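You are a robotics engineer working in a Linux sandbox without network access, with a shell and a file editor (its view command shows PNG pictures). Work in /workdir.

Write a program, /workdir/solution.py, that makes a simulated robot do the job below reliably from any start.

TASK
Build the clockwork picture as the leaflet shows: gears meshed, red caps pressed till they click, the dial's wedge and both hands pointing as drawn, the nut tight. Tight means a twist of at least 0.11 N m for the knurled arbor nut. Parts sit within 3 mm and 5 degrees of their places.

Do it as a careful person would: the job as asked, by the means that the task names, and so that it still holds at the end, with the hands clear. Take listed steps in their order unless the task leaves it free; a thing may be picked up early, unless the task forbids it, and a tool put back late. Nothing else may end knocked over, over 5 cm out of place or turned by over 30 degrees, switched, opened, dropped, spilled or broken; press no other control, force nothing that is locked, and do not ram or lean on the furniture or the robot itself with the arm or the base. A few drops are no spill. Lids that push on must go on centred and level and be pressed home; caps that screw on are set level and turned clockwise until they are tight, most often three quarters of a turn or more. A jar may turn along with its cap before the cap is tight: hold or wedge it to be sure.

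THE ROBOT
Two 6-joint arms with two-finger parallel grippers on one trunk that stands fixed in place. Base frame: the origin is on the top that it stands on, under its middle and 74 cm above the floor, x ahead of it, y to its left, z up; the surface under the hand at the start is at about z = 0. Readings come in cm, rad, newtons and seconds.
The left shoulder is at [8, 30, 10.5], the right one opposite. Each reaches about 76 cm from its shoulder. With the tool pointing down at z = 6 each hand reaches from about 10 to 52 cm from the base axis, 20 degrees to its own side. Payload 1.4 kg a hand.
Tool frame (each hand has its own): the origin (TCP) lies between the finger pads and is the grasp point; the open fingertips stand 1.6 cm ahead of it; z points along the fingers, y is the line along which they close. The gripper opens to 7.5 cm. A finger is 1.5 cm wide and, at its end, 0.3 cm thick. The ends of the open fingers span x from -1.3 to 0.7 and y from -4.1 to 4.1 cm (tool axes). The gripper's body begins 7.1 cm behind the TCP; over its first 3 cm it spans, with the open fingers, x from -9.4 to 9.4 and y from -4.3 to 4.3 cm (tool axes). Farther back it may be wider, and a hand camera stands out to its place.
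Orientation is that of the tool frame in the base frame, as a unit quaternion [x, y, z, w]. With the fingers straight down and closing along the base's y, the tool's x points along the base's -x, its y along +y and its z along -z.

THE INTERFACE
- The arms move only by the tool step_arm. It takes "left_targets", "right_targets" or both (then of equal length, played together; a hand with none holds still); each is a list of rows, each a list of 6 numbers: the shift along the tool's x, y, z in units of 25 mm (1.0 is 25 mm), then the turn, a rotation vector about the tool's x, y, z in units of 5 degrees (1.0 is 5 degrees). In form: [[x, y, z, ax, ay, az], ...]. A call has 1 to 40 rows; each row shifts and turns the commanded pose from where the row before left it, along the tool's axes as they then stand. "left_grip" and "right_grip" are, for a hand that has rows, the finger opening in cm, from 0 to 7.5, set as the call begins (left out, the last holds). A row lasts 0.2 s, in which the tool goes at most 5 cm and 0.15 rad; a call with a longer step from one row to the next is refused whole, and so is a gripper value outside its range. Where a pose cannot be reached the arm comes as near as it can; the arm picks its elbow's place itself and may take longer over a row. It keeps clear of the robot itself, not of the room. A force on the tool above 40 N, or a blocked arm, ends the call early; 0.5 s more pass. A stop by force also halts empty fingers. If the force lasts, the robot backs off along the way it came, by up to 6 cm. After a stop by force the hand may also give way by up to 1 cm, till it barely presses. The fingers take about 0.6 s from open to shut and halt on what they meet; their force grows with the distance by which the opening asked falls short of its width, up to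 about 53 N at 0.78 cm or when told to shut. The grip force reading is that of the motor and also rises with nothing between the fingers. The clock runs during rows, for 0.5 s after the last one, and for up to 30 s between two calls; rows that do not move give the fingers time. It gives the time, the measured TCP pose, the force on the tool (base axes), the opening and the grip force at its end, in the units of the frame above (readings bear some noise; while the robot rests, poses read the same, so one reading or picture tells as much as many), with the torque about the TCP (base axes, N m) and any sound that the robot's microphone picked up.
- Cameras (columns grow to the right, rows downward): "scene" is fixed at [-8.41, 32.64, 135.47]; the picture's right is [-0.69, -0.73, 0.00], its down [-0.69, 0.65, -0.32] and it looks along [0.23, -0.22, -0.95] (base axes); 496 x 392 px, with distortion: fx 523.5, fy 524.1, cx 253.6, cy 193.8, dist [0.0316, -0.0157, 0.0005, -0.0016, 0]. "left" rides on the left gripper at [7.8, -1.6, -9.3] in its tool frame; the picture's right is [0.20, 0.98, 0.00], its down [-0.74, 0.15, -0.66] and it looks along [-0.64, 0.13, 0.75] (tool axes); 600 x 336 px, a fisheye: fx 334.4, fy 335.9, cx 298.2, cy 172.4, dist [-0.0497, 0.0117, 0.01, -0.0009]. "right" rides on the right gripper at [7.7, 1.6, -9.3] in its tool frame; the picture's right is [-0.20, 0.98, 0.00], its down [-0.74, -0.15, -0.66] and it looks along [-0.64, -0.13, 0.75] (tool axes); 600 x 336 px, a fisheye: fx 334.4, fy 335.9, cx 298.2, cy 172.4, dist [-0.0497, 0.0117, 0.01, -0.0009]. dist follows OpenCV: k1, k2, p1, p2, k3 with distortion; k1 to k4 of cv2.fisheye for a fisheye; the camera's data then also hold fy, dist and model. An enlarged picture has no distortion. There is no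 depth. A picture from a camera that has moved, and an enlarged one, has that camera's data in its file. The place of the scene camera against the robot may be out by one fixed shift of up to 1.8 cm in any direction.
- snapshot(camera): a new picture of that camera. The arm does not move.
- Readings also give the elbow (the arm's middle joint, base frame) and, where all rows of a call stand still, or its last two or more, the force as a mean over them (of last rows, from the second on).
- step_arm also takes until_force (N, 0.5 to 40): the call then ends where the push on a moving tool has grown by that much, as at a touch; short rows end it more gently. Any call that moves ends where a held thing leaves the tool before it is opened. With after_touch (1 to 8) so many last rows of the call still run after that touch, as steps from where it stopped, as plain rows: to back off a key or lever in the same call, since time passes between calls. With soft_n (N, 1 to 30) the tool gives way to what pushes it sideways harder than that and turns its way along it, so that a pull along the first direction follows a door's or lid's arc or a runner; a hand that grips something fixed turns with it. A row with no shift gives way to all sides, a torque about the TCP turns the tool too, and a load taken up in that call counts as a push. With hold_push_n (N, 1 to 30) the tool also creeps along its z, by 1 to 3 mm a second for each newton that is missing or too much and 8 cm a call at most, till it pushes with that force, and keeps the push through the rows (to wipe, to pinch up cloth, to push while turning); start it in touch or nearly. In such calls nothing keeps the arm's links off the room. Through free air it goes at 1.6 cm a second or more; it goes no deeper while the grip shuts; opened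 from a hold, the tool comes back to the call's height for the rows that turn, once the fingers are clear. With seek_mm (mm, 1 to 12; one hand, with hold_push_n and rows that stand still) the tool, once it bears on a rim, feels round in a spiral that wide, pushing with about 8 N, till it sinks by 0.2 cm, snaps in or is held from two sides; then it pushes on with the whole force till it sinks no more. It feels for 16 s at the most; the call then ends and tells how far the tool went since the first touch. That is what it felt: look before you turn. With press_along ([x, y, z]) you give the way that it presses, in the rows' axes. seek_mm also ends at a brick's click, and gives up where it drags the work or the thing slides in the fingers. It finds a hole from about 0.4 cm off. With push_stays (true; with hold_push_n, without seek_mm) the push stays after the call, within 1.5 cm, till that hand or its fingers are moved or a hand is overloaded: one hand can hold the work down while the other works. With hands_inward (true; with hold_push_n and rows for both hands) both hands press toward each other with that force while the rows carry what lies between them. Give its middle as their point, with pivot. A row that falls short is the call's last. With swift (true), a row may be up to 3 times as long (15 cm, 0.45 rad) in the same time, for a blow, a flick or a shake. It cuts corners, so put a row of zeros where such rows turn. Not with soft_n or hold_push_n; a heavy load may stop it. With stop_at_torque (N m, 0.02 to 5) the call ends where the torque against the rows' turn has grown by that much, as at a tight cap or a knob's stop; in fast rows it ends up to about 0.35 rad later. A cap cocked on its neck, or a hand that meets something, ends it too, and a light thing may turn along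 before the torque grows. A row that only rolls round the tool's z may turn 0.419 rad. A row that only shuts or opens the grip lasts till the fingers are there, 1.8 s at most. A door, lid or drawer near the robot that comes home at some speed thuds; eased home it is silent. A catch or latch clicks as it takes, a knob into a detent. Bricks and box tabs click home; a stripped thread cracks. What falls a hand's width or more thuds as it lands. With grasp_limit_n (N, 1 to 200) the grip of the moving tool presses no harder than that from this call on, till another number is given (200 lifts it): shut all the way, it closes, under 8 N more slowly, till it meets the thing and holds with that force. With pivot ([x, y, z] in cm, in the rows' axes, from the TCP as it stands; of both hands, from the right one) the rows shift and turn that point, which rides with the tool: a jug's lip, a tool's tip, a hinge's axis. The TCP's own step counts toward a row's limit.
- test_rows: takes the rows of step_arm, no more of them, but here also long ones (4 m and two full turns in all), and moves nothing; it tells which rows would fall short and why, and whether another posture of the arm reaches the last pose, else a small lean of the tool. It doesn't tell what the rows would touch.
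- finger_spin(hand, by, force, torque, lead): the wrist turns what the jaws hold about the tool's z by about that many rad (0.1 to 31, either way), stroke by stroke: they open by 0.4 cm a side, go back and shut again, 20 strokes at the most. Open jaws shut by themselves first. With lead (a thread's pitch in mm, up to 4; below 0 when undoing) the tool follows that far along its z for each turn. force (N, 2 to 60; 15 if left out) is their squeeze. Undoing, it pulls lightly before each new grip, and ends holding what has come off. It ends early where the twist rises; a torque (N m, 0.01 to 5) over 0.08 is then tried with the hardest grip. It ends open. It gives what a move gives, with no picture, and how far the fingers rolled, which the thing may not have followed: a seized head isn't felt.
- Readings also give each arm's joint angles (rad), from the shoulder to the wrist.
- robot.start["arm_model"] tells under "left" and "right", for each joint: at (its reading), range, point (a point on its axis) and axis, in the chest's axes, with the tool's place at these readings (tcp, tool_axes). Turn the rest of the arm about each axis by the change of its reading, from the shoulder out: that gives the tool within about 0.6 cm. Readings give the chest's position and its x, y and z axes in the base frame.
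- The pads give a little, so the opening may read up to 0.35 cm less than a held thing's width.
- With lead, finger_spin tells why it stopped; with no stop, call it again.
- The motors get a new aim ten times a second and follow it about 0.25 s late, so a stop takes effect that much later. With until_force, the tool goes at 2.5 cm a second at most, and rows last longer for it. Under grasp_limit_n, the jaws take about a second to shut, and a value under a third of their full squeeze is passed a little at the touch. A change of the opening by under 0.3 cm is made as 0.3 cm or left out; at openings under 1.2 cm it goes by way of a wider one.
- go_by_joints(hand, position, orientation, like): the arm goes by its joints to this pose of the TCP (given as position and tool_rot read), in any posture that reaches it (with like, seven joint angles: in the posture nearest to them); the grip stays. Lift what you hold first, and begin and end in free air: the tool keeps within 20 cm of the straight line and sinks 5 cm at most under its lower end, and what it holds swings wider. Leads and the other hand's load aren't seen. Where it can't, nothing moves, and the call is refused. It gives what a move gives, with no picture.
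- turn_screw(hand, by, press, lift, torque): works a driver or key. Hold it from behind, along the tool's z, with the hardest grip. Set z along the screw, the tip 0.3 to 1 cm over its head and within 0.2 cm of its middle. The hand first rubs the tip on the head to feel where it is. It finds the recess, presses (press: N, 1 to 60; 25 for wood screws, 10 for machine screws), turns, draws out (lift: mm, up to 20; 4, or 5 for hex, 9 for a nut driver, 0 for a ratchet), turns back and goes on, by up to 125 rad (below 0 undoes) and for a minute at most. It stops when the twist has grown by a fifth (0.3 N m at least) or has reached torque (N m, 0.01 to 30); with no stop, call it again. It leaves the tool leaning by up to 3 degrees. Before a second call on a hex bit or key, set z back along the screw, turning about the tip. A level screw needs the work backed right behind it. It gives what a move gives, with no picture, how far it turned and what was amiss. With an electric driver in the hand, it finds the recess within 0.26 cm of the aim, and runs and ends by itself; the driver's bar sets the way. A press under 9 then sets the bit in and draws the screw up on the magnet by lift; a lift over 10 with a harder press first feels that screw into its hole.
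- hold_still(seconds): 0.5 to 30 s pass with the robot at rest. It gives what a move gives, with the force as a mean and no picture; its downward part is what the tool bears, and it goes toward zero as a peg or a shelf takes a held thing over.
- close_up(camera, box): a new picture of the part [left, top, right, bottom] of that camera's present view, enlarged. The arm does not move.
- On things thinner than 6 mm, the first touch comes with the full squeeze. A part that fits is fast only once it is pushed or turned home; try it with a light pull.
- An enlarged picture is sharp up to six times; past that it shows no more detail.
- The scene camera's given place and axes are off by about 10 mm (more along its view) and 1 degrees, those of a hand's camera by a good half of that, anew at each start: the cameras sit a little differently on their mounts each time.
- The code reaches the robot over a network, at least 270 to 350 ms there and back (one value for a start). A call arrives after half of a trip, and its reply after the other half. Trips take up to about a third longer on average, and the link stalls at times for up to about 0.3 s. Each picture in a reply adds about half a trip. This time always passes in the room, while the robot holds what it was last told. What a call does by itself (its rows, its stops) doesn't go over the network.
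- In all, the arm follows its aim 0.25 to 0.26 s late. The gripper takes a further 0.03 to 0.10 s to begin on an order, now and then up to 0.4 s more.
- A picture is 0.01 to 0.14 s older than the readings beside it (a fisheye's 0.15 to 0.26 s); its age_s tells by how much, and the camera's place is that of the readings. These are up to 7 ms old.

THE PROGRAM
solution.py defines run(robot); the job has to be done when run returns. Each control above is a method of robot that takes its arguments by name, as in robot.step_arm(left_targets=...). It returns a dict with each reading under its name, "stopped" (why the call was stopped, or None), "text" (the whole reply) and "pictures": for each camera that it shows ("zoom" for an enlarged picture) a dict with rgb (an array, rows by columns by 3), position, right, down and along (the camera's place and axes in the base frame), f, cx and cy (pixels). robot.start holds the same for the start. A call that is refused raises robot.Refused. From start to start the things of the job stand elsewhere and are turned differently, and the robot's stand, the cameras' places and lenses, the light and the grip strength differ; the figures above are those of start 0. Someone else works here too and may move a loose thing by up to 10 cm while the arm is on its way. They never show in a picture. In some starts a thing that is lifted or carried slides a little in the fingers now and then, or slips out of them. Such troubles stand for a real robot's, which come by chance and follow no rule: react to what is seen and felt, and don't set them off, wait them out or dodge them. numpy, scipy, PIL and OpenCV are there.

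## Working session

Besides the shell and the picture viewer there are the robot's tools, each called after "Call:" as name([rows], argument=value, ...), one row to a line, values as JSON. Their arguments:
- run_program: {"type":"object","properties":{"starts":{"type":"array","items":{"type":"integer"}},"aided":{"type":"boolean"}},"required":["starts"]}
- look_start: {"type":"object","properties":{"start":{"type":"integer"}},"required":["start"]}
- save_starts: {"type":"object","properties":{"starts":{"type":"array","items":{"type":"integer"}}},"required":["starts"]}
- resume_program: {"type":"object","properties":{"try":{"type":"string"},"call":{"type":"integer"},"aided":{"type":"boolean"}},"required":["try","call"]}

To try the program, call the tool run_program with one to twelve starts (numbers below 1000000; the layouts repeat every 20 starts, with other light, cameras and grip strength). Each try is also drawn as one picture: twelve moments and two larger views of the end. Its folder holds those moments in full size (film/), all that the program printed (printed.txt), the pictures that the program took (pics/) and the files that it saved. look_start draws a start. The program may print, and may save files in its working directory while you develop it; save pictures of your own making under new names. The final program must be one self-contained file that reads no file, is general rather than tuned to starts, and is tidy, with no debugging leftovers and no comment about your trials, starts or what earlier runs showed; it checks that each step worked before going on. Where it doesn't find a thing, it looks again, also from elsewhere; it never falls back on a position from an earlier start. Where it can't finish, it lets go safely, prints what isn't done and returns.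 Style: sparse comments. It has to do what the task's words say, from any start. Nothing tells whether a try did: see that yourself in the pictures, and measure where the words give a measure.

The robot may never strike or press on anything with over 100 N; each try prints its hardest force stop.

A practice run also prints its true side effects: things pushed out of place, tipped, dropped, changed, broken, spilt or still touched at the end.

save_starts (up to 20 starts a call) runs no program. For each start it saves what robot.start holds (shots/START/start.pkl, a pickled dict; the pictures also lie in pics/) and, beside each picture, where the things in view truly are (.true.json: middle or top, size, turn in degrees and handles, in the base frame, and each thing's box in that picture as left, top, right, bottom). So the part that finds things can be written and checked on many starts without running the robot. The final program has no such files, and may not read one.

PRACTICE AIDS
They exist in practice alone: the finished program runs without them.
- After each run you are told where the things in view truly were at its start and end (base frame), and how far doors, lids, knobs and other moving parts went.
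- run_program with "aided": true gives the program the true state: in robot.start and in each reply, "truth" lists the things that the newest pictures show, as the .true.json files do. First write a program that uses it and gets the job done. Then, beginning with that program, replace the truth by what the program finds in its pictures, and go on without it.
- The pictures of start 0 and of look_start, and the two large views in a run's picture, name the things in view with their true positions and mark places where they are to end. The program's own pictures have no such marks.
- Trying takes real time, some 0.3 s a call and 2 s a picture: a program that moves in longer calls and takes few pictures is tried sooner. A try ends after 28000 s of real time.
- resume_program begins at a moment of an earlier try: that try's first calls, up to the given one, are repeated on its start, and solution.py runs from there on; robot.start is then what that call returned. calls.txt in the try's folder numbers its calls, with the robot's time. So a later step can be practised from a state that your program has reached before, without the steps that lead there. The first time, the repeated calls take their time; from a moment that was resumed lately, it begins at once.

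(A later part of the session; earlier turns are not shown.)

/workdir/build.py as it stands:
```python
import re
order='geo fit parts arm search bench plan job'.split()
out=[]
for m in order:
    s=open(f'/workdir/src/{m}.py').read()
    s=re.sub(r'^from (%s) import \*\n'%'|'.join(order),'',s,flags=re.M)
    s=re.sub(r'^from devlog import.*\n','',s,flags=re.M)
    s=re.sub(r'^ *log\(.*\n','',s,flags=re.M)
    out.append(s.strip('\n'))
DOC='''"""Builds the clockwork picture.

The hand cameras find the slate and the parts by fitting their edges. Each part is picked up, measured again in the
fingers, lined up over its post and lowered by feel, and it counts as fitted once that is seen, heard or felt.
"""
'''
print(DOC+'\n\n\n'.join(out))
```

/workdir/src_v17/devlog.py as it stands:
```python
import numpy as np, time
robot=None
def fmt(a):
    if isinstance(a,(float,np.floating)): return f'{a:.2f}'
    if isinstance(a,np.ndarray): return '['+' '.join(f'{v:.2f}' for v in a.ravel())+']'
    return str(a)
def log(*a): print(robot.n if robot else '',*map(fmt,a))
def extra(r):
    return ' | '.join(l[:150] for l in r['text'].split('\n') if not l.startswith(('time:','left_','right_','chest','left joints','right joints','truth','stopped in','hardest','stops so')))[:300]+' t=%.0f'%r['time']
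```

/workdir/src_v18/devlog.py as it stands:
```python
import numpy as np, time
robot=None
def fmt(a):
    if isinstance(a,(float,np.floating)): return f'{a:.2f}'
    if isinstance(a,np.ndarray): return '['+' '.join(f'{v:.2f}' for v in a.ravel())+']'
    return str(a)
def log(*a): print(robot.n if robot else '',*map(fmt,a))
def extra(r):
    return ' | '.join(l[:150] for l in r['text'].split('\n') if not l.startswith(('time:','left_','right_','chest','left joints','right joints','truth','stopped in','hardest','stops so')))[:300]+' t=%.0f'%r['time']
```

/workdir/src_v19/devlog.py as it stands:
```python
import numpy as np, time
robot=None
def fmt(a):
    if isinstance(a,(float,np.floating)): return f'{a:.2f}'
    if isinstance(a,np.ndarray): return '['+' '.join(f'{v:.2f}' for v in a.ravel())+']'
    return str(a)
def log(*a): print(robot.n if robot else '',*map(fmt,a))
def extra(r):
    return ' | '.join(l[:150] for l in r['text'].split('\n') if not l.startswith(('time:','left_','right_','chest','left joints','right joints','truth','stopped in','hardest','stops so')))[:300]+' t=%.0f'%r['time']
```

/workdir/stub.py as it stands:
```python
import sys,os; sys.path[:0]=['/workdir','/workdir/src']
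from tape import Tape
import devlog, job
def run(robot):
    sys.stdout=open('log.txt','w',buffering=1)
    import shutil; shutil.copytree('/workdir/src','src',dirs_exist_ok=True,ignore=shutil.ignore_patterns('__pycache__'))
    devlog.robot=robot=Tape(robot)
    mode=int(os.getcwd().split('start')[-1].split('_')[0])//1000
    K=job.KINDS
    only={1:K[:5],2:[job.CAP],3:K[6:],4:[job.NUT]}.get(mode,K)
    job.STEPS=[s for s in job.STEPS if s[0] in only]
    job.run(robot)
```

View /workdir/v/train.png

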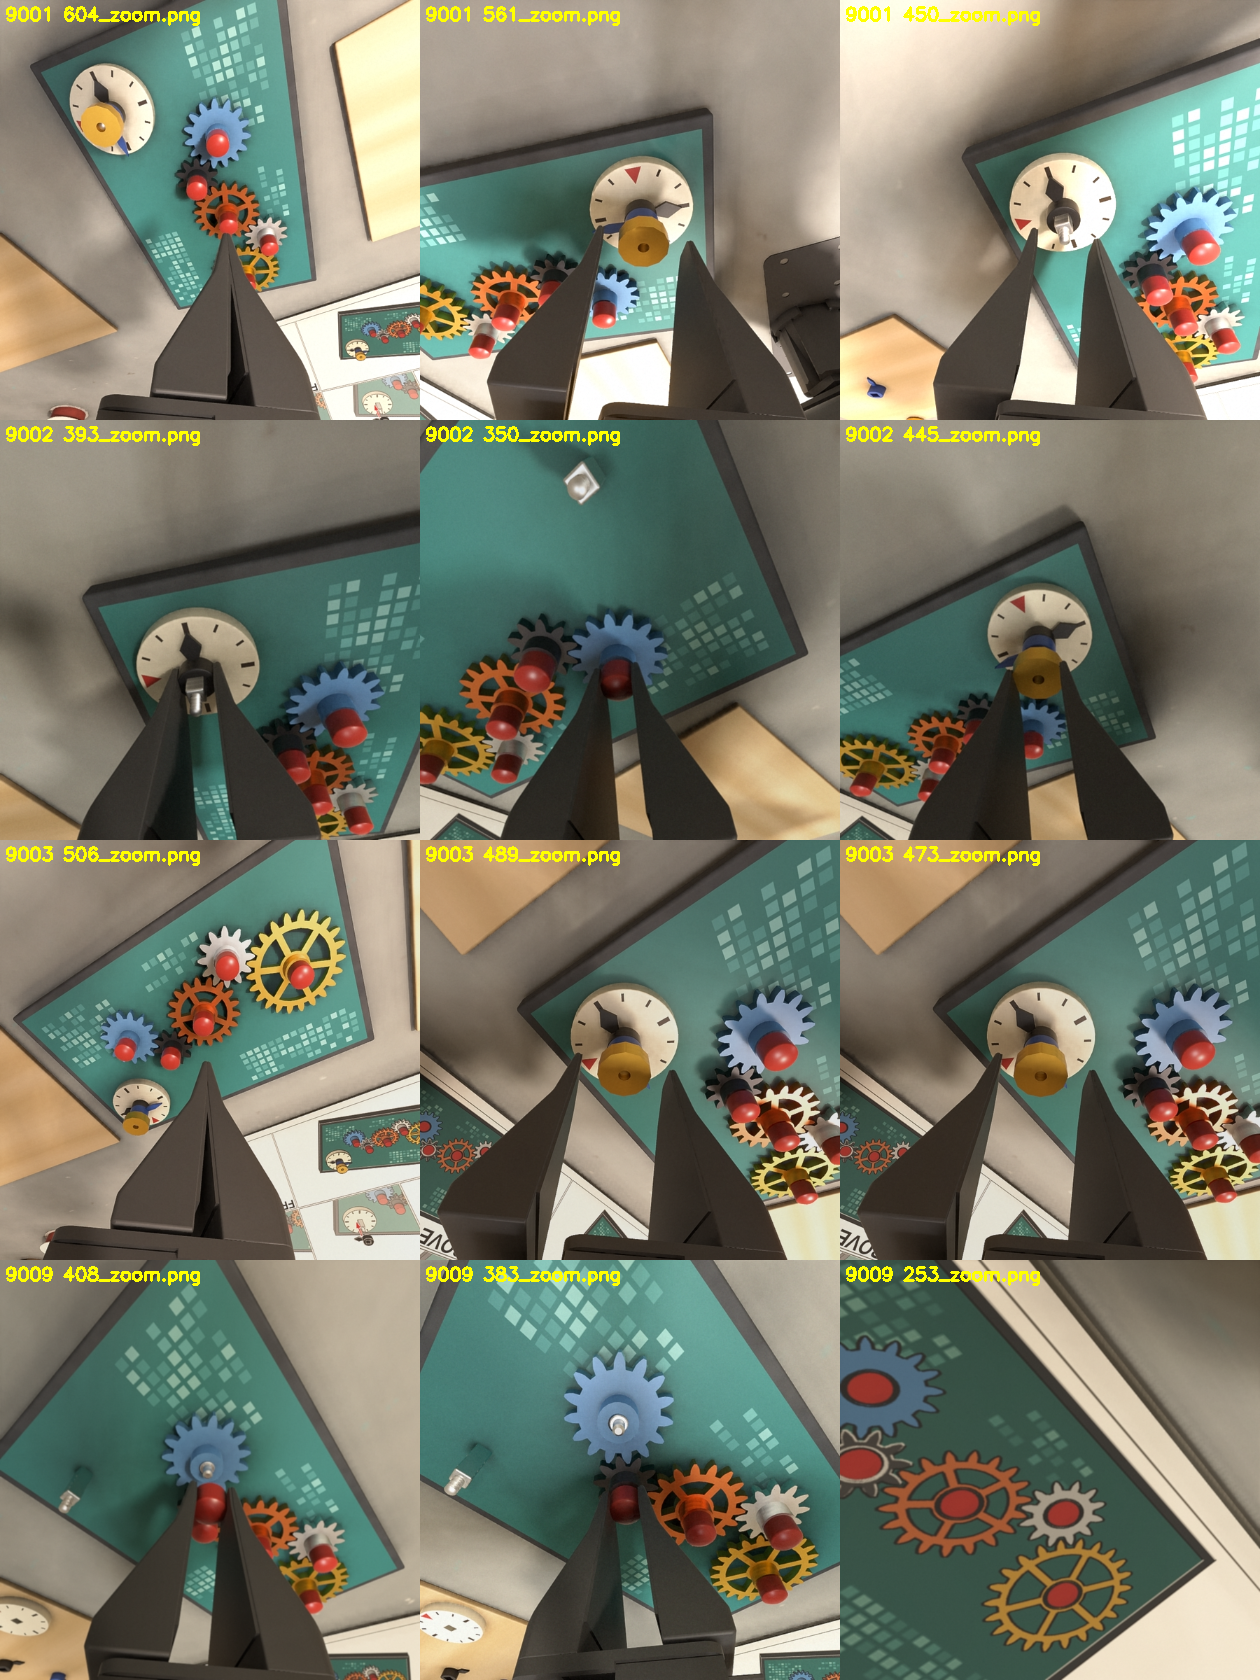

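```bash
cd /workdir && python - <<'EOF'
import cv2,numpy as np
rows=[]
for r,ns in (('9002',(546,547,548)),('9009',(606,607,608))):
    ims=[]
    for n in ns:
        im=cv2.imread(f'runs/027_start{r}/pics/{n}_zoom.png'); im=cv2.resize(im,(520,520)); cv2.putText(im,f'{r} {n}',(5,20),0,0.6,(0,255,255),2); ims.append(im)
    rows.append(np.hstack(ims))
cv2.imwrite('v/train2.png',np.vstack(rows))
EOF
```

```text
(no output)
```

View /workdir/v/train2.png

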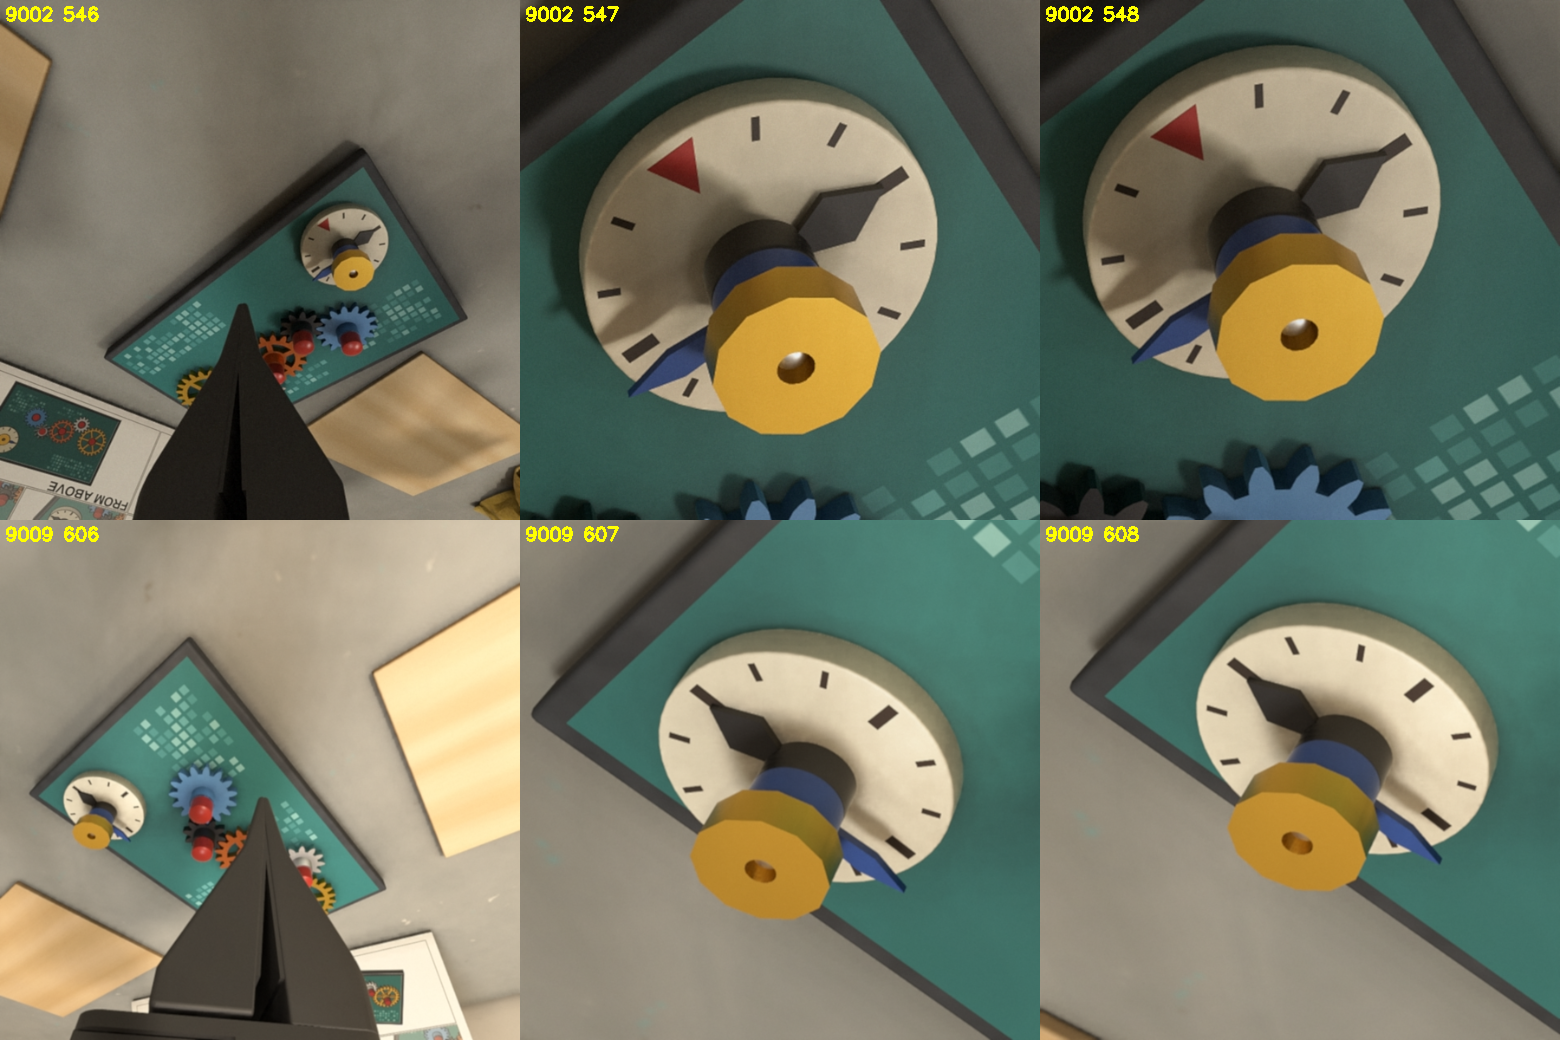

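Call:
run_program(starts=[9012,9013,9014,9015,9016,9017,9018,9019], aided=false)

```text
start 9012: the program ran to its end; ended at 952 s after 479 calls; force stops 0; side effects: none; picture: runs/028_start9012/film.png
truly, at the start (base frame, cm): painted slate with axles middle [34.2, 6.2, 2.6], turned -93.0 degrees; brass gear wheel middle [44.5, 45.0, 1.4], turned 29.0 degrees; silver gear wheel middle [30.4, 34.1, 1.4], turned -89.0 degrees; copper gear wheel middle [42.8, 33.8, 1.4], turned 170.0 degrees; black gear wheel middle [31.9, 47.0, 1.4], turned -114.0 degrees; blue gear wheel middle [16.8, 40.9, 0.8], turned 166.0 degrees; clock dial middle [45.4, -19.4, 0.9], turned -157.0 degrees; black hour hand middle [37.9, -12.7, 1.1], turned -73.0 degrees; blue minute hand middle [46.0, -36.0, 0.5], turned -65.0 degrees; red axle cap middle [25.7, -37.9, 0.7], turned 97.0 degrees; red axle cap middle [34.0, -18.8, 1.3], turned 172.0 degrees; red axle cap middle [25.8, -24.3, 1.3], turned 51.0 degrees; red axle cap middle [25.7, -30.2, 1.3], turned -43.0 degrees; red axle cap middle [28.9, -10.9, 1.3], turned -162.0 degrees; knurled arbor nut middle [32.3, -25.1, 1.2], turned 32.0 degrees; gear wheel board middle [35.6, 34.7, 0.3], turned -89.0 degrees
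truly, at the end (base frame, cm): painted slate with axles middle [28.5, 6.4, 2.6], turned -95.0 degrees; brass gear wheel middle [28.0, 15.5, 2.5], turned -112.0 degrees; silver gear wheel middle [24.8, 11.5, 2.5], turned -146.0 degrees; copper gear wheel middle [27.4, 7.8, 2.5], turned 37.0 degrees; black gear wheel middle [28.5, 3.7, 2.5], turned 137.0 degrees; blue gear wheel middle [25.7, 1.2, 2.5], turned 136.0 degrees; clock dial middle [32.0, -3.2, 2.0], turned -95.0 degrees; black hour hand middle [31.9, -3.8, 2.9], turned 174.0 degrees; blue minute hand middle [32.0, -2.2, 3.8], turned -5.0 degrees; red axle cap middle [25.7, 1.2, 4.0], turned 177.0 degrees; red axle cap middle [24.8, 11.5, 4.0], turned 41.0 degrees; red axle cap middle [27.4, 7.8, 4.0], turned -140.0 degrees; red axle cap middle [28.5, 3.7, 4.0], turned 29.0 degrees; red axle cap middle [28.1, 15.5, 4.0], turned -37.0 degrees; knurled arbor nut middle [32.0, -3.1, 4.9], turned 30.0 degrees; gear wheel board middle [35.6, 34.7, 0.3], turned -89.0 degrees
The clockwork picture is built.

start 9013: the program ran to its end; ended at 1507 s after 827 calls; force stops 0; side effects: none; picture: runs/028_start9013/film.png
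truly, at the start (base frame, cm): painted slate with axles middle [32.2, 1.7, 2.6], turned -17.0 degrees; brass gear wheel middle [40.4, 45.5, 1.4], turned -3.0 degrees; silver gear wheel middle [30.8, 43.2, 1.4], turned 180.0 degrees; copper gear wheel middle [26.3, 32.9, 1.4], turned -102.0 degrees; black gear wheel middle [39.4, 33.5, 1.4], turned 100.0 degrees; blue gear wheel middle [22.3, 41.2, 0.8], turned 164.0 degrees; clock dial middle [28.3, -22.6, 1.1], turned -87.0 degrees; black hour hand middle [33.0, -35.1, 1.1], turned 141.0 degrees; blue minute hand middle [37.2, -17.2, 1.1], turned -150.0 degrees; red axle cap middle [23.9, -31.5, 0.7], turned 6.0 degrees; red axle cap middle [34.1, -23.9, 1.3], turned 42.0 degrees; red axle cap middle [45.2, -23.3, 0.7], turned 65.0 degrees; red axle cap middle [39.6, -34.7, 1.3], turned 12.0 degrees; red axle cap middle [25.0, -36.5, 1.3], turned 11.0 degrees; knurled arbor nut middle [30.3, -15.3, 1.2], turned -109.0 degrees; gear wheel board middle [34.5, 34.5, 0.3], turned -90.0 degrees
truly, at the end (base frame, cm): painted slate with axles middle [32.1, 1.8, 2.6], turned -17.0 degrees; brass gear wheel middle [23.2, 3.3, 2.5], turned -82.0 degrees; silver gear wheel middle [26.4, -0.8, 2.5], turned 106.0 degrees; copper gear wheel middle [30.5, 1.0, 2.5], turned 178.0 degrees; black gear wheel middle [34.7, 1.2, 2.5], turned 65.0 degrees; blue gear wheel middle [36.7, -2.0, 2.5], turned 172.0 degrees; clock dial middle [42.2, 3.2, 2.0], turned -17.0 degrees; black hour hand middle [42.9, 3.0, 2.9], turned -108.0 degrees; blue minute hand middle [41.3, 3.5, 3.8], turned 72.0 degrees; red axle cap middle [30.5, 1.0, 4.0], turned 122.0 degrees; red axle cap middle [23.2, 3.2, 4.0], turned 175.0 degrees; red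 axle cap middle [26.3, -0.8, 4.0], turned 50.0 degrees; red axle cap middle [34.7, 1.2, 4.0], turned 74.0 degrees; red axle cap middle [36.7, -2.0, 4.0], turned 88.0 degrees; knurled arbor nut middle [42.2, 3.2, 4.9], turned 97.0 degrees; gear wheel board middle [34.5, 34.5, 0.3], turned -90.0 degrees
silver gear: the silver gear left the fingers
The clockwork picture is built.

start 9014: the program ran to its end; ended at 1188 s after 619 calls; force stops 0; side effects: none; picture: runs/028_start9014/film.png
truly, at the start (base frame, cm): painted slate with axles middle [35.0, 16.3, 2.6], turned -92.0 degrees; brass gear wheel middle [39.1, 54.9, 1.4], turned 71.0 degrees; silver gear wheel middle [12.6, 44.3, 0.8], turned 85.0 degrees; copper gear wheel middle [39.3, 37.0, 1.4], turned -90.0 degrees; black gear wheel middle [41.8, 44.3, 1.4], turned 115.0 degrees; blue gear wheel middle [28.9, 48.1, 1.4], turned 5.0 degrees; clock dial middle [38.5, -6.5, 1.1], turned 180.0 degrees; black hour hand middle [32.8, -13.4, 1.1], turned 72.0 degrees; blue minute hand middle [40.8, -17.9, 1.1], turned -90.0 degrees; red axle cap middle [28.1, -24.1, 1.3], turned 128.0 degrees; red axle cap middle [27.0, -18.9, 1.3], turned -8.0 degrees; red axle cap middle [28.1, 0.5, 0.7], turned -94.0 degrees; red axle cap middle [45.4, -6.7, 0.7], turned 129.0 degrees; red axle cap middle [43.0, -12.6, 1.3], turned 56.0 degrees; knurled arbor nut middle [44.8, -23.6, 0.9], turned -99.0 degrees; napkin middle [30.0, -40.3, 2.0], its own corners [[29.1, -31.5, 0.1], [27.7, -38.5, 0.6], [29.0, -50.7, 0.1], [38.1, -34.4, 0.1]], 24% lying open
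truly, at the end (base frame, cm): painted slate with axles middle [35.0, 16.3, 2.6], turned -92.0 degrees; brass gear wheel middle [34.0, 25.3, 2.5], turned -10.0 degrees; silver gear wheel middle [30.9, 21.2, 2.5], turned 124.0 degrees; copper gear wheel middle [33.7, 17.6, 2.5], turned -117.0 degrees; black gear wheel middle [35.1, 13.6, 2.5], turned -41.0 degrees; blue gear wheel middle [32.5, 10.9, 2.5], turned -75.0 degrees; clock dial middle [39.1, 7.0, 2.0], turned -91.0 degrees; black hour hand middle [39.0, 6.3, 2.9], turned 178.0 degrees; blue minute hand middle [39.1, 7.9, 3.8], turned -2.0 degrees; red axle cap middle [35.1, 13.6, 4.0], turned -133.0 degrees; red axle cap middle [33.8, 17.6, 4.0], turned 91.0 degrees; red axle cap middle [32.5, 10.9, 4.0], turned -124.0 degrees; red axle cap middle [34.0, 25.3, 4.0], turned 168.0 degrees; red axle cap middle [30.9, 21.2, 4.0], turned 103.0 degrees; knurled arbor nut middle [39.0, 7.0, 4.9], turned 48.0 degrees; napkin middle [30.0, -40.3, 2.0], its own corners [[29.1, -31.5, 0.1], [27.7, -38.5, 0.6], [29.0, -50.7, 0.1], [38.1, -34.4, 0.1]], 24% lying open
The clockwork picture is built.

start 9015: the program ran to its end; ended at 1090 s after 593 calls; force stops 0; side effects: none; picture: runs/028_start9015/film.png
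truly, at the start (base frame, cm): painted slate with axles middle [35.3, 6.7, 2.6], turned -89.0 degrees; brass gear wheel middle [42.8, 46.0, 1.4], turned 92.0 degrees; silver gear wheel middle [24.6, 34.5, 1.3], turned 175.0 degrees; copper gear wheel middle [43.7, 33.4, 1.4], turned -12.0 degrees; black gear wheel middle [31.6, 25.9, 1.4], turned -89.0 degrees; blue gear wheel middle [16.4, 42.3, 0.8], turned -12.0 degrees; clock dial middle [36.3, -12.9, 1.1], turned -86.0 degrees; black hour hand middle [23.5, -29.3, 0.5], turned 38.0 degrees; blue minute hand middle [28.2, -22.0, 1.1], turned -23.0 degrees; red axle cap middle [33.1, -32.1, 1.3], turned 74.0 degrees; red axle cap middle [43.6, -20.5, 1.3], turned -158.0 degrees; red axle cap middle [29.0, -34.5, 1.3], turned 155.0 degrees; red axle cap middle [25.7, -12.4, 1.3], turned -72.0 degrees; red axle cap middle [31.8, -20.5, 1.3], turned 92.0 degrees; knurled arbor nut middle [33.0, -26.1, 1.2], turned 17.0 degrees; gear wheel board middle [34.5, 34.5, 0.3], turned -90.0 degrees
truly, at the end (base frame, cm): painted slate with axles middle [35.3, 6.6, 2.6], turned -89.0 degrees; brass gear wheel middle [33.9, 15.6, 2.5], turned -73.0 degrees; silver gear wheel middle [31.1, 11.4, 2.5], turned -173.0 degrees; copper gear wheel middle [34.0, 7.9, 2.5], turned -137.0 degrees; black gear wheel middle [35.5, 4.0, 2.5], turned -144.0 degrees; blue gear wheel middle [33.1, 1.1, 2.5], turned -25.0 degrees; clock dial middle [39.7, -2.5, 2.0], turned -89.0 degrees; black hour hand middle [39.8, -3.2, 2.9], turned -179.0 degrees; blue minute hand middle [39.7, -1.6, 3.8], turned 0.0 degrees; red axle cap middle [35.5, 4.0, 4.0], turned 119.0 degrees; red axle cap middle [33.0, 1.1, 4.0], turned -177.0 degrees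; red axle cap middle [33.9, 15.6, 4.0], turned -76.0 degrees; knurled arbor nut middle [39.7, -2.5, 4.9], turned -48.0 degrees; gear wheel board middle [34.5, 34.5, 0.3], turned -90.0 degrees; napkin middle [30.0, -50.3, 2.0], its own corners [[29.1, -41.5, 0.1], [27.7, -48.5, 0.6], [29.0, -60.7, 0.1], [38.1, -44.4, 0.1]], 24% lying open; clock parts board middle [34.5, -24.5, 0.3], turned -90.0 degrees
cap: the cap is not where it was
hour hand: the fingers do not get round the hour hand
hour hand: the fingers do not get round the hour hand
The clockwork picture is built.

start 9016: the program ran to its end; ended at 941 s after 515 calls; force stops 0; side effects: none; picture: runs/028_start9016/film.png
truly, at the start (base frame, cm): painted slate with axles middle [29.5, 0.0, 2.6], turned -90.0 degrees; brass gear wheel middle [35.9, 30.4, 1.4], turned 157.0 degrees; silver gear wheel middle [15.8, 31.4, 0.8], turned -144.0 degrees; copper gear wheel middle [38.3, 19.1, 1.4], turned -161.0 degrees; black gear wheel middle [27.8, 22.3, 1.4], turned -104.0 degrees; blue gear wheel middle [24.3, 37.0, 1.4], turned -90.0 degrees; clock dial middle [33.6, -25.3, 1.1], turned -79.0 degrees; black hour hand middle [28.7, -40.2, 1.1], turned 140.0 degrees; blue minute hand middle [21.4, -38.1, 1.1], turned 23.0 degrees; red axle cap middle [29.4, -16.1, 0.7], turned -165.0 degrees; red axle cap middle [36.4, -16.6, 1.0], turned -170.0 degrees; red axle cap middle [26.1, -23.2, 1.3], turned 50.0 degrees; red axle cap middle [41.8, -38.4, 0.7], turned 106.0 degrees; red axle cap middle [23.7, -32.9, 1.3], turned 118.0 degrees; knurled arbor nut middle [28.4, -34.2, 1.2], turned 115.0 degrees; clock parts board middle [30.2, -29.6, 0.3], turned -93.0 degrees
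truly, at the end (base frame, cm): painted slate with axles middle [29.5, 0.0, 2.6], turned -90.0 degrees; brass gear wheel middle [28.3, 9.0, 2.5], turned 41.0 degrees; silver gear wheel middle [25.4, 4.8, 2.5], turned 97.0 degrees; copper gear wheel middle [28.3, 1.4, 2.5], turned -138.0 degrees; black gear wheel middle [29.7, -2.7, 2.5], turned -145.0 degrees; blue gear wheel middle [27.1, -5.4, 2.5], turned 140.0 degrees; clock dial middle [33.8, -9.2, 2.0], turned -90.0 degrees; black hour hand middle [33.8, -9.9, 2.9], turned 180.0 degrees; blue minute hand middle [33.8, -8.3, 3.8], turned 0.0 degrees; red axle cap middle [28.3, 9.0, 4.0], turned 25.0 degrees; red axle cap middle [28.3, 1.3, 4.0], turned -47.0 degrees; red axle cap middle [25.4, 4.8, 4.0], turned 11.0 degrees; red axle cap middle [27.2, -5.5, 4.0], turned 57.0 degrees; red axle cap middle [29.7, -2.6, 4.0], turned -119.0 degrees; knurled arbor nut middle [33.8, -9.2, 4.9], turned 147.0 degrees; clock parts board middle [30.2, -29.7, 0.3], turned -93.0 degrees
The clockwork picture is built.

start 9017: the program ran to its end; ended at 977 s after 508 calls; force stops 0; side effects: none; picture: runs/028_start9017/film.png
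truly, at the start (base frame, cm): painted slate with axles middle [31.3, 9.5, 2.6], turned -87.0 degrees; brass gear wheel middle [39.4, 49.5, 1.4], turned -151.0 degrees; silver gear wheel middle [8.3, 47.5, 0.8], turned 18.0 degrees; copper gear wheel middle [37.5, 29.7, 1.4], turned 103.0 degrees; black gear wheel middle [20.9, 28.6, 1.4], turned -171.0 degrees; blue gear wheel middle [25.4, 44.1, 1.4], turned 55.0 degrees; clock dial middle [33.9, -11.3, 1.1], turned -17.0 degrees; black hour hand middle [20.0, -23.7, 1.1], turned 176.0 degrees; blue minute hand middle [18.9, -10.2, 0.8], turned 115.0 degrees; red axle cap middle [25.9, -25.5, 1.3], turned 37.0 degrees; red axle cap middle [30.9, -21.7, 1.3], turned 87.0 degrees; red axle cap middle [20.8, -31.1, 1.3], turned -152.0 degrees; red axle cap middle [36.7, -28.4, 1.3], turned -134.0 degrees; red axle cap middle [39.3, -17.5, 1.0], turned -85.0 degrees; knurled arbor nut middle [34.8, -33.3, 1.2], turned -150.0 degrees; gear wheel board middle [30.1, 39.6, 0.3], turned -91.0 degrees
truly, at the end (base frame, cm): painted slate with axles middle [31.3, 9.5, 2.6], turned -87.0 degrees; brass gear wheel middle [29.7, 18.5, 2.5], turned 93.0 degrees; silver gear wheel middle [26.9, 14.1, 2.5], turned -141.0 degrees; copper gear wheel middle [30.0, 10.8, 2.5], turned 125.0 degrees; black gear wheel middle [31.7, 6.9, 2.5], turned -179.0 degrees; blue gear wheel middle [29.3, 4.0, 2.5], turned -24.0 degrees; clock dial middle [36.1, 0.6, 2.0], turned -87.0 degrees; black hour hand middle [36.1, -0.1, 2.9], turned -177.0 degrees; blue minute hand middle [36.0, 1.5, 3.8], turned 1.0 degrees; red axle cap middle [30.0, 10.8, 4.0], turned -119.0 degrees; red axle cap middle [29.7, 18.5, 4.0], turned 103.0 degrees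; red axle cap middle [29.3, 4.0, 4.0], turned -151.0 degrees; red axle cap middle [31.7, 6.9, 4.0], turned -160.0 degrees; red axle cap middle [26.9, 14.1, 4.0], turned 19.0 degrees; knurled arbor nut middle [36.1, 0.5, 4.9], turned -52.0 degrees; gear wheel board middle [30.1, 39.6, 0.3], turned -91.0 degrees
The clockwork picture is built.

start 9018: the program ran to its end; ended at 1004 s after 697 calls; force stops 0; side effects: none; picture: runs/028_start9018/film.png
truly, at the start (base frame, cm): painted slate with axles middle [30.8, 10.4, 2.6], turned -92.0 degrees; brass gear wheel middle [29.7, 49.8, 1.4], turned 91.0 degrees; silver gear wheel middle [24.3, 39.0, 1.4], turned -90.0 degrees; copper gear wheel middle [29.2, 31.6, 1.4], turned 119.0 degrees; black gear wheel middle [39.7, 44.0, 1.2], turned 143.0 degrees; blue gear wheel middle [17.0, 44.6, 0.8], turned 174.0 degrees; clock dial middle [38.5, -8.9, 1.1], turned 133.0 degrees; black hour hand middle [25.8, -6.4, 0.8], turned 87.0 degrees; blue minute hand middle [28.6, -11.1, 1.1], turned 118.0 degrees; red axle cap middle [36.9, -28.6, 1.3], turned 75.0 degrees; red axle cap middle [20.1, -25.0, 1.3], turned -168.0 degrees; red axle cap middle [19.2, -20.9, 0.9], turned 68.0 degrees; red axle cap middle [19.3, -16.2, 1.0], turned 58.0 degrees; red axle cap middle [18.7, -33.2, 0.7], turned 58.0 degrees; knurled arbor nut middle [20.6, -6.3, 0.9], turned -105.0 degrees; gear wheel board middle [29.5, 39.5, 0.3], turned -90.0 degrees
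truly, at the end (base frame, cm): painted slate with axles middle [30.8, 10.4, 2.6], turned -92.0 degrees; brass gear wheel middle [29.9, 19.4, 2.5], turned 39.0 degrees; silver gear wheel middle [26.8, 15.3, 2.5], turned -176.0 degrees; copper gear wheel middle [29.7, 11.7, 2.5], turned 80.0 degrees; black gear wheel middle [31.0, 7.7, 2.5], turned 175.0 degrees; blue gear wheel middle [28.4, 5.0, 2.5], turned 119.0 degrees; clock dial middle [38.3, -9.4, 1.1], turned 132.0 degrees; black hour hand middle [25.8, -6.5, 0.8], turned 85.0 degrees; blue minute hand middle [28.4, -11.4, 1.1], turned 116.0 degrees; red axle cap middle [29.6, 11.7, 4.0], turned -165.0 degrees; red axle cap middle [26.8, 15.3, 4.0], turned -131.0 degrees; red axle cap middle [31.0, 7.7, 4.0], turned -44.0 degrees; red axle cap middle [29.9, 19.4, 4.2], turned 43.0 degrees; red axle cap middle [16.3, -33.2, 0.7], turned 54.0 degrees; knurled arbor nut middle [20.6, -6.4, 0.9], turned -107.0 degrees; gear wheel board middle [29.5, 39.5, 0.3], turned -90.0 degrees
blue gear: the blue gear left the fingers
cap: the hand is too near the robot itself
cap: the cap left the fingers
cap: the cap left the fingers
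cap: the cap left the fingers
cap: no loose cap was found
Not done: cap, dial, hour hand, minute hand, nut

start 9019: the program ran to its end; ended at 1114 s after 603 calls; force stops 0; side effects: none; picture: runs/028_start9019/film.png
truly, at the start (base frame, cm): painted slate with axles middle [26.1, 4.7, 2.6], turned 3.0 degrees; brass gear wheel middle [37.8, 46.7, 1.4], turned 57.0 degrees; silver gear wheel middle [25.0, 40.4, 1.4], turned 93.0 degrees; copper gear wheel middle [36.6, 29.2, 1.4], turned -65.0 degrees; black gear wheel middle [28.4, 34.4, 1.4], turned 21.0 degrees; blue gear wheel middle [12.9, 46.4, 0.8], turned -133.0 degrees; clock dial middle [37.7, -9.9, 1.1], turned -148.0 degrees; black hour hand middle [19.0, -29.4, 0.7], turned 138.0 degrees; blue minute hand middle [38.7, -29.3, 1.1], turned 175.0 degrees; red axle cap middle [27.6, -19.2, 1.3], turned 144.0 degrees; red axle cap middle [41.8, -24.2, 0.7], turned -124.0 degrees; red axle cap middle [34.1, -30.3, 1.3], turned 82.0 degrees; red axle cap middle [28.6, -28.9, 1.3], turned 10.0 degrees; red axle cap middle [20.4, -19.8, 1.3], turned -78.0 degrees; knurled arbor nut middle [25.1, -9.0, 1.2], turned -164.0 degrees; gear wheel board middle [29.5, 39.5, 0.3], turned -90.0 degrees
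truly, at the end (base frame, cm): painted slate with axles middle [26.1, 4.7, 2.6], turned 3.0 degrees; brass gear wheel middle [17.1, 3.0, 2.5], turned -79.0 degrees; silver gear wheel middle [21.5, 0.3, 2.5], turned 9.0 degrees; copper gear wheel middle [24.8, 3.4, 2.5], turned -126.0 degrees; black gear wheel middle [28.7, 5.0, 2.5], turned -53.0 degrees; blue gear wheel middle [31.7, 2.7, 2.5], turned 66.0 degrees; clock dial middle [35.0, 9.4, 2.0], turned 3.0 degrees; black hour hand middle [35.8, 9.5, 2.9], turned -87.0 degrees; blue minute hand middle [34.1, 9.4, 3.8], turned 93.0 degrees; red axle cap middle [31.6, 2.6, 4.0], turned -149.0 degrees; red axle cap middle [28.7, 5.0, 4.0], turned 88.0 degrees; red axle cap middle [24.8, 3.4, 4.0], turned 50.0 degrees; red axle cap middle [21.5, 0.3, 4.0], turned 107.0 degrees; red axle cap middle [17.2, 3.0, 4.0], turned 12.0 degrees; knurled arbor nut middle [35.0, 9.5, 4.9], turned 165.0 degrees; gear wheel board middle [29.5, 39.5, 0.3], turned -90.0 degrees
cap: the cap left the fingers
cap: the cap left the fingers
cap: the cap left the fingers
The clockwork picture is built.
```

View /workdir/runs/028_start9018/film.png

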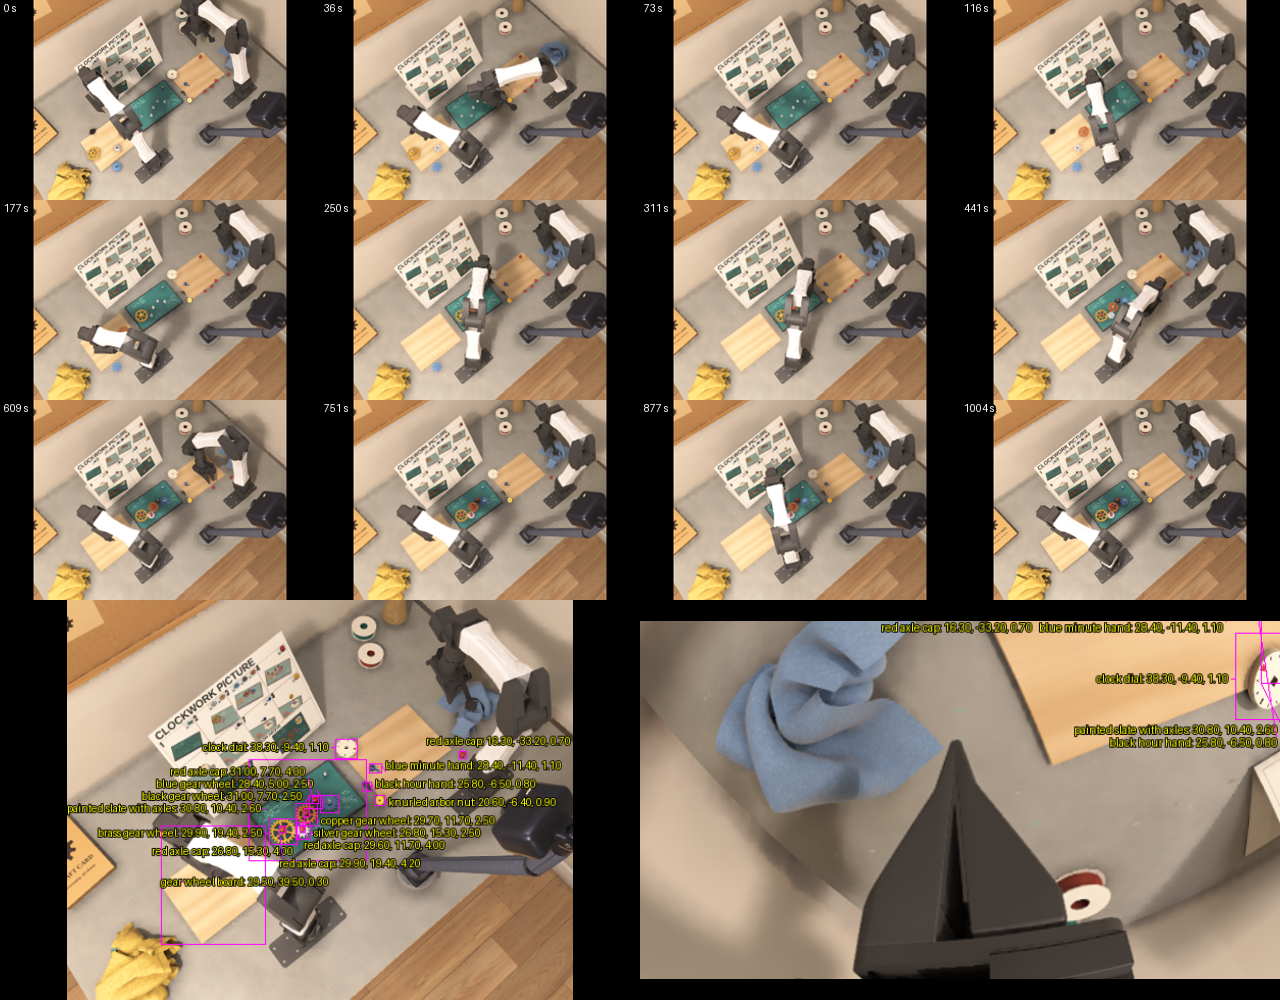

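```bash
cd /workdir && ls src && wc -l src/* && cat build.py && cat stub.py
```

```text
__pycache__
arm.py
bench.py
devlog.py
fit.py
geo.py
job.py
parts.py
plan.py
search.py
      0 src/__pycache__
    237 src/arm.py
    249 src/bench.py
      9 src/devlog.py
    263 src/fit.py
     96 src/geo.py
    491 src/job.py
    156 src/parts.py
    218 src/plan.py
    164 src/search.py
   1883 totalwc: src/__pycache__: Is a directory
```

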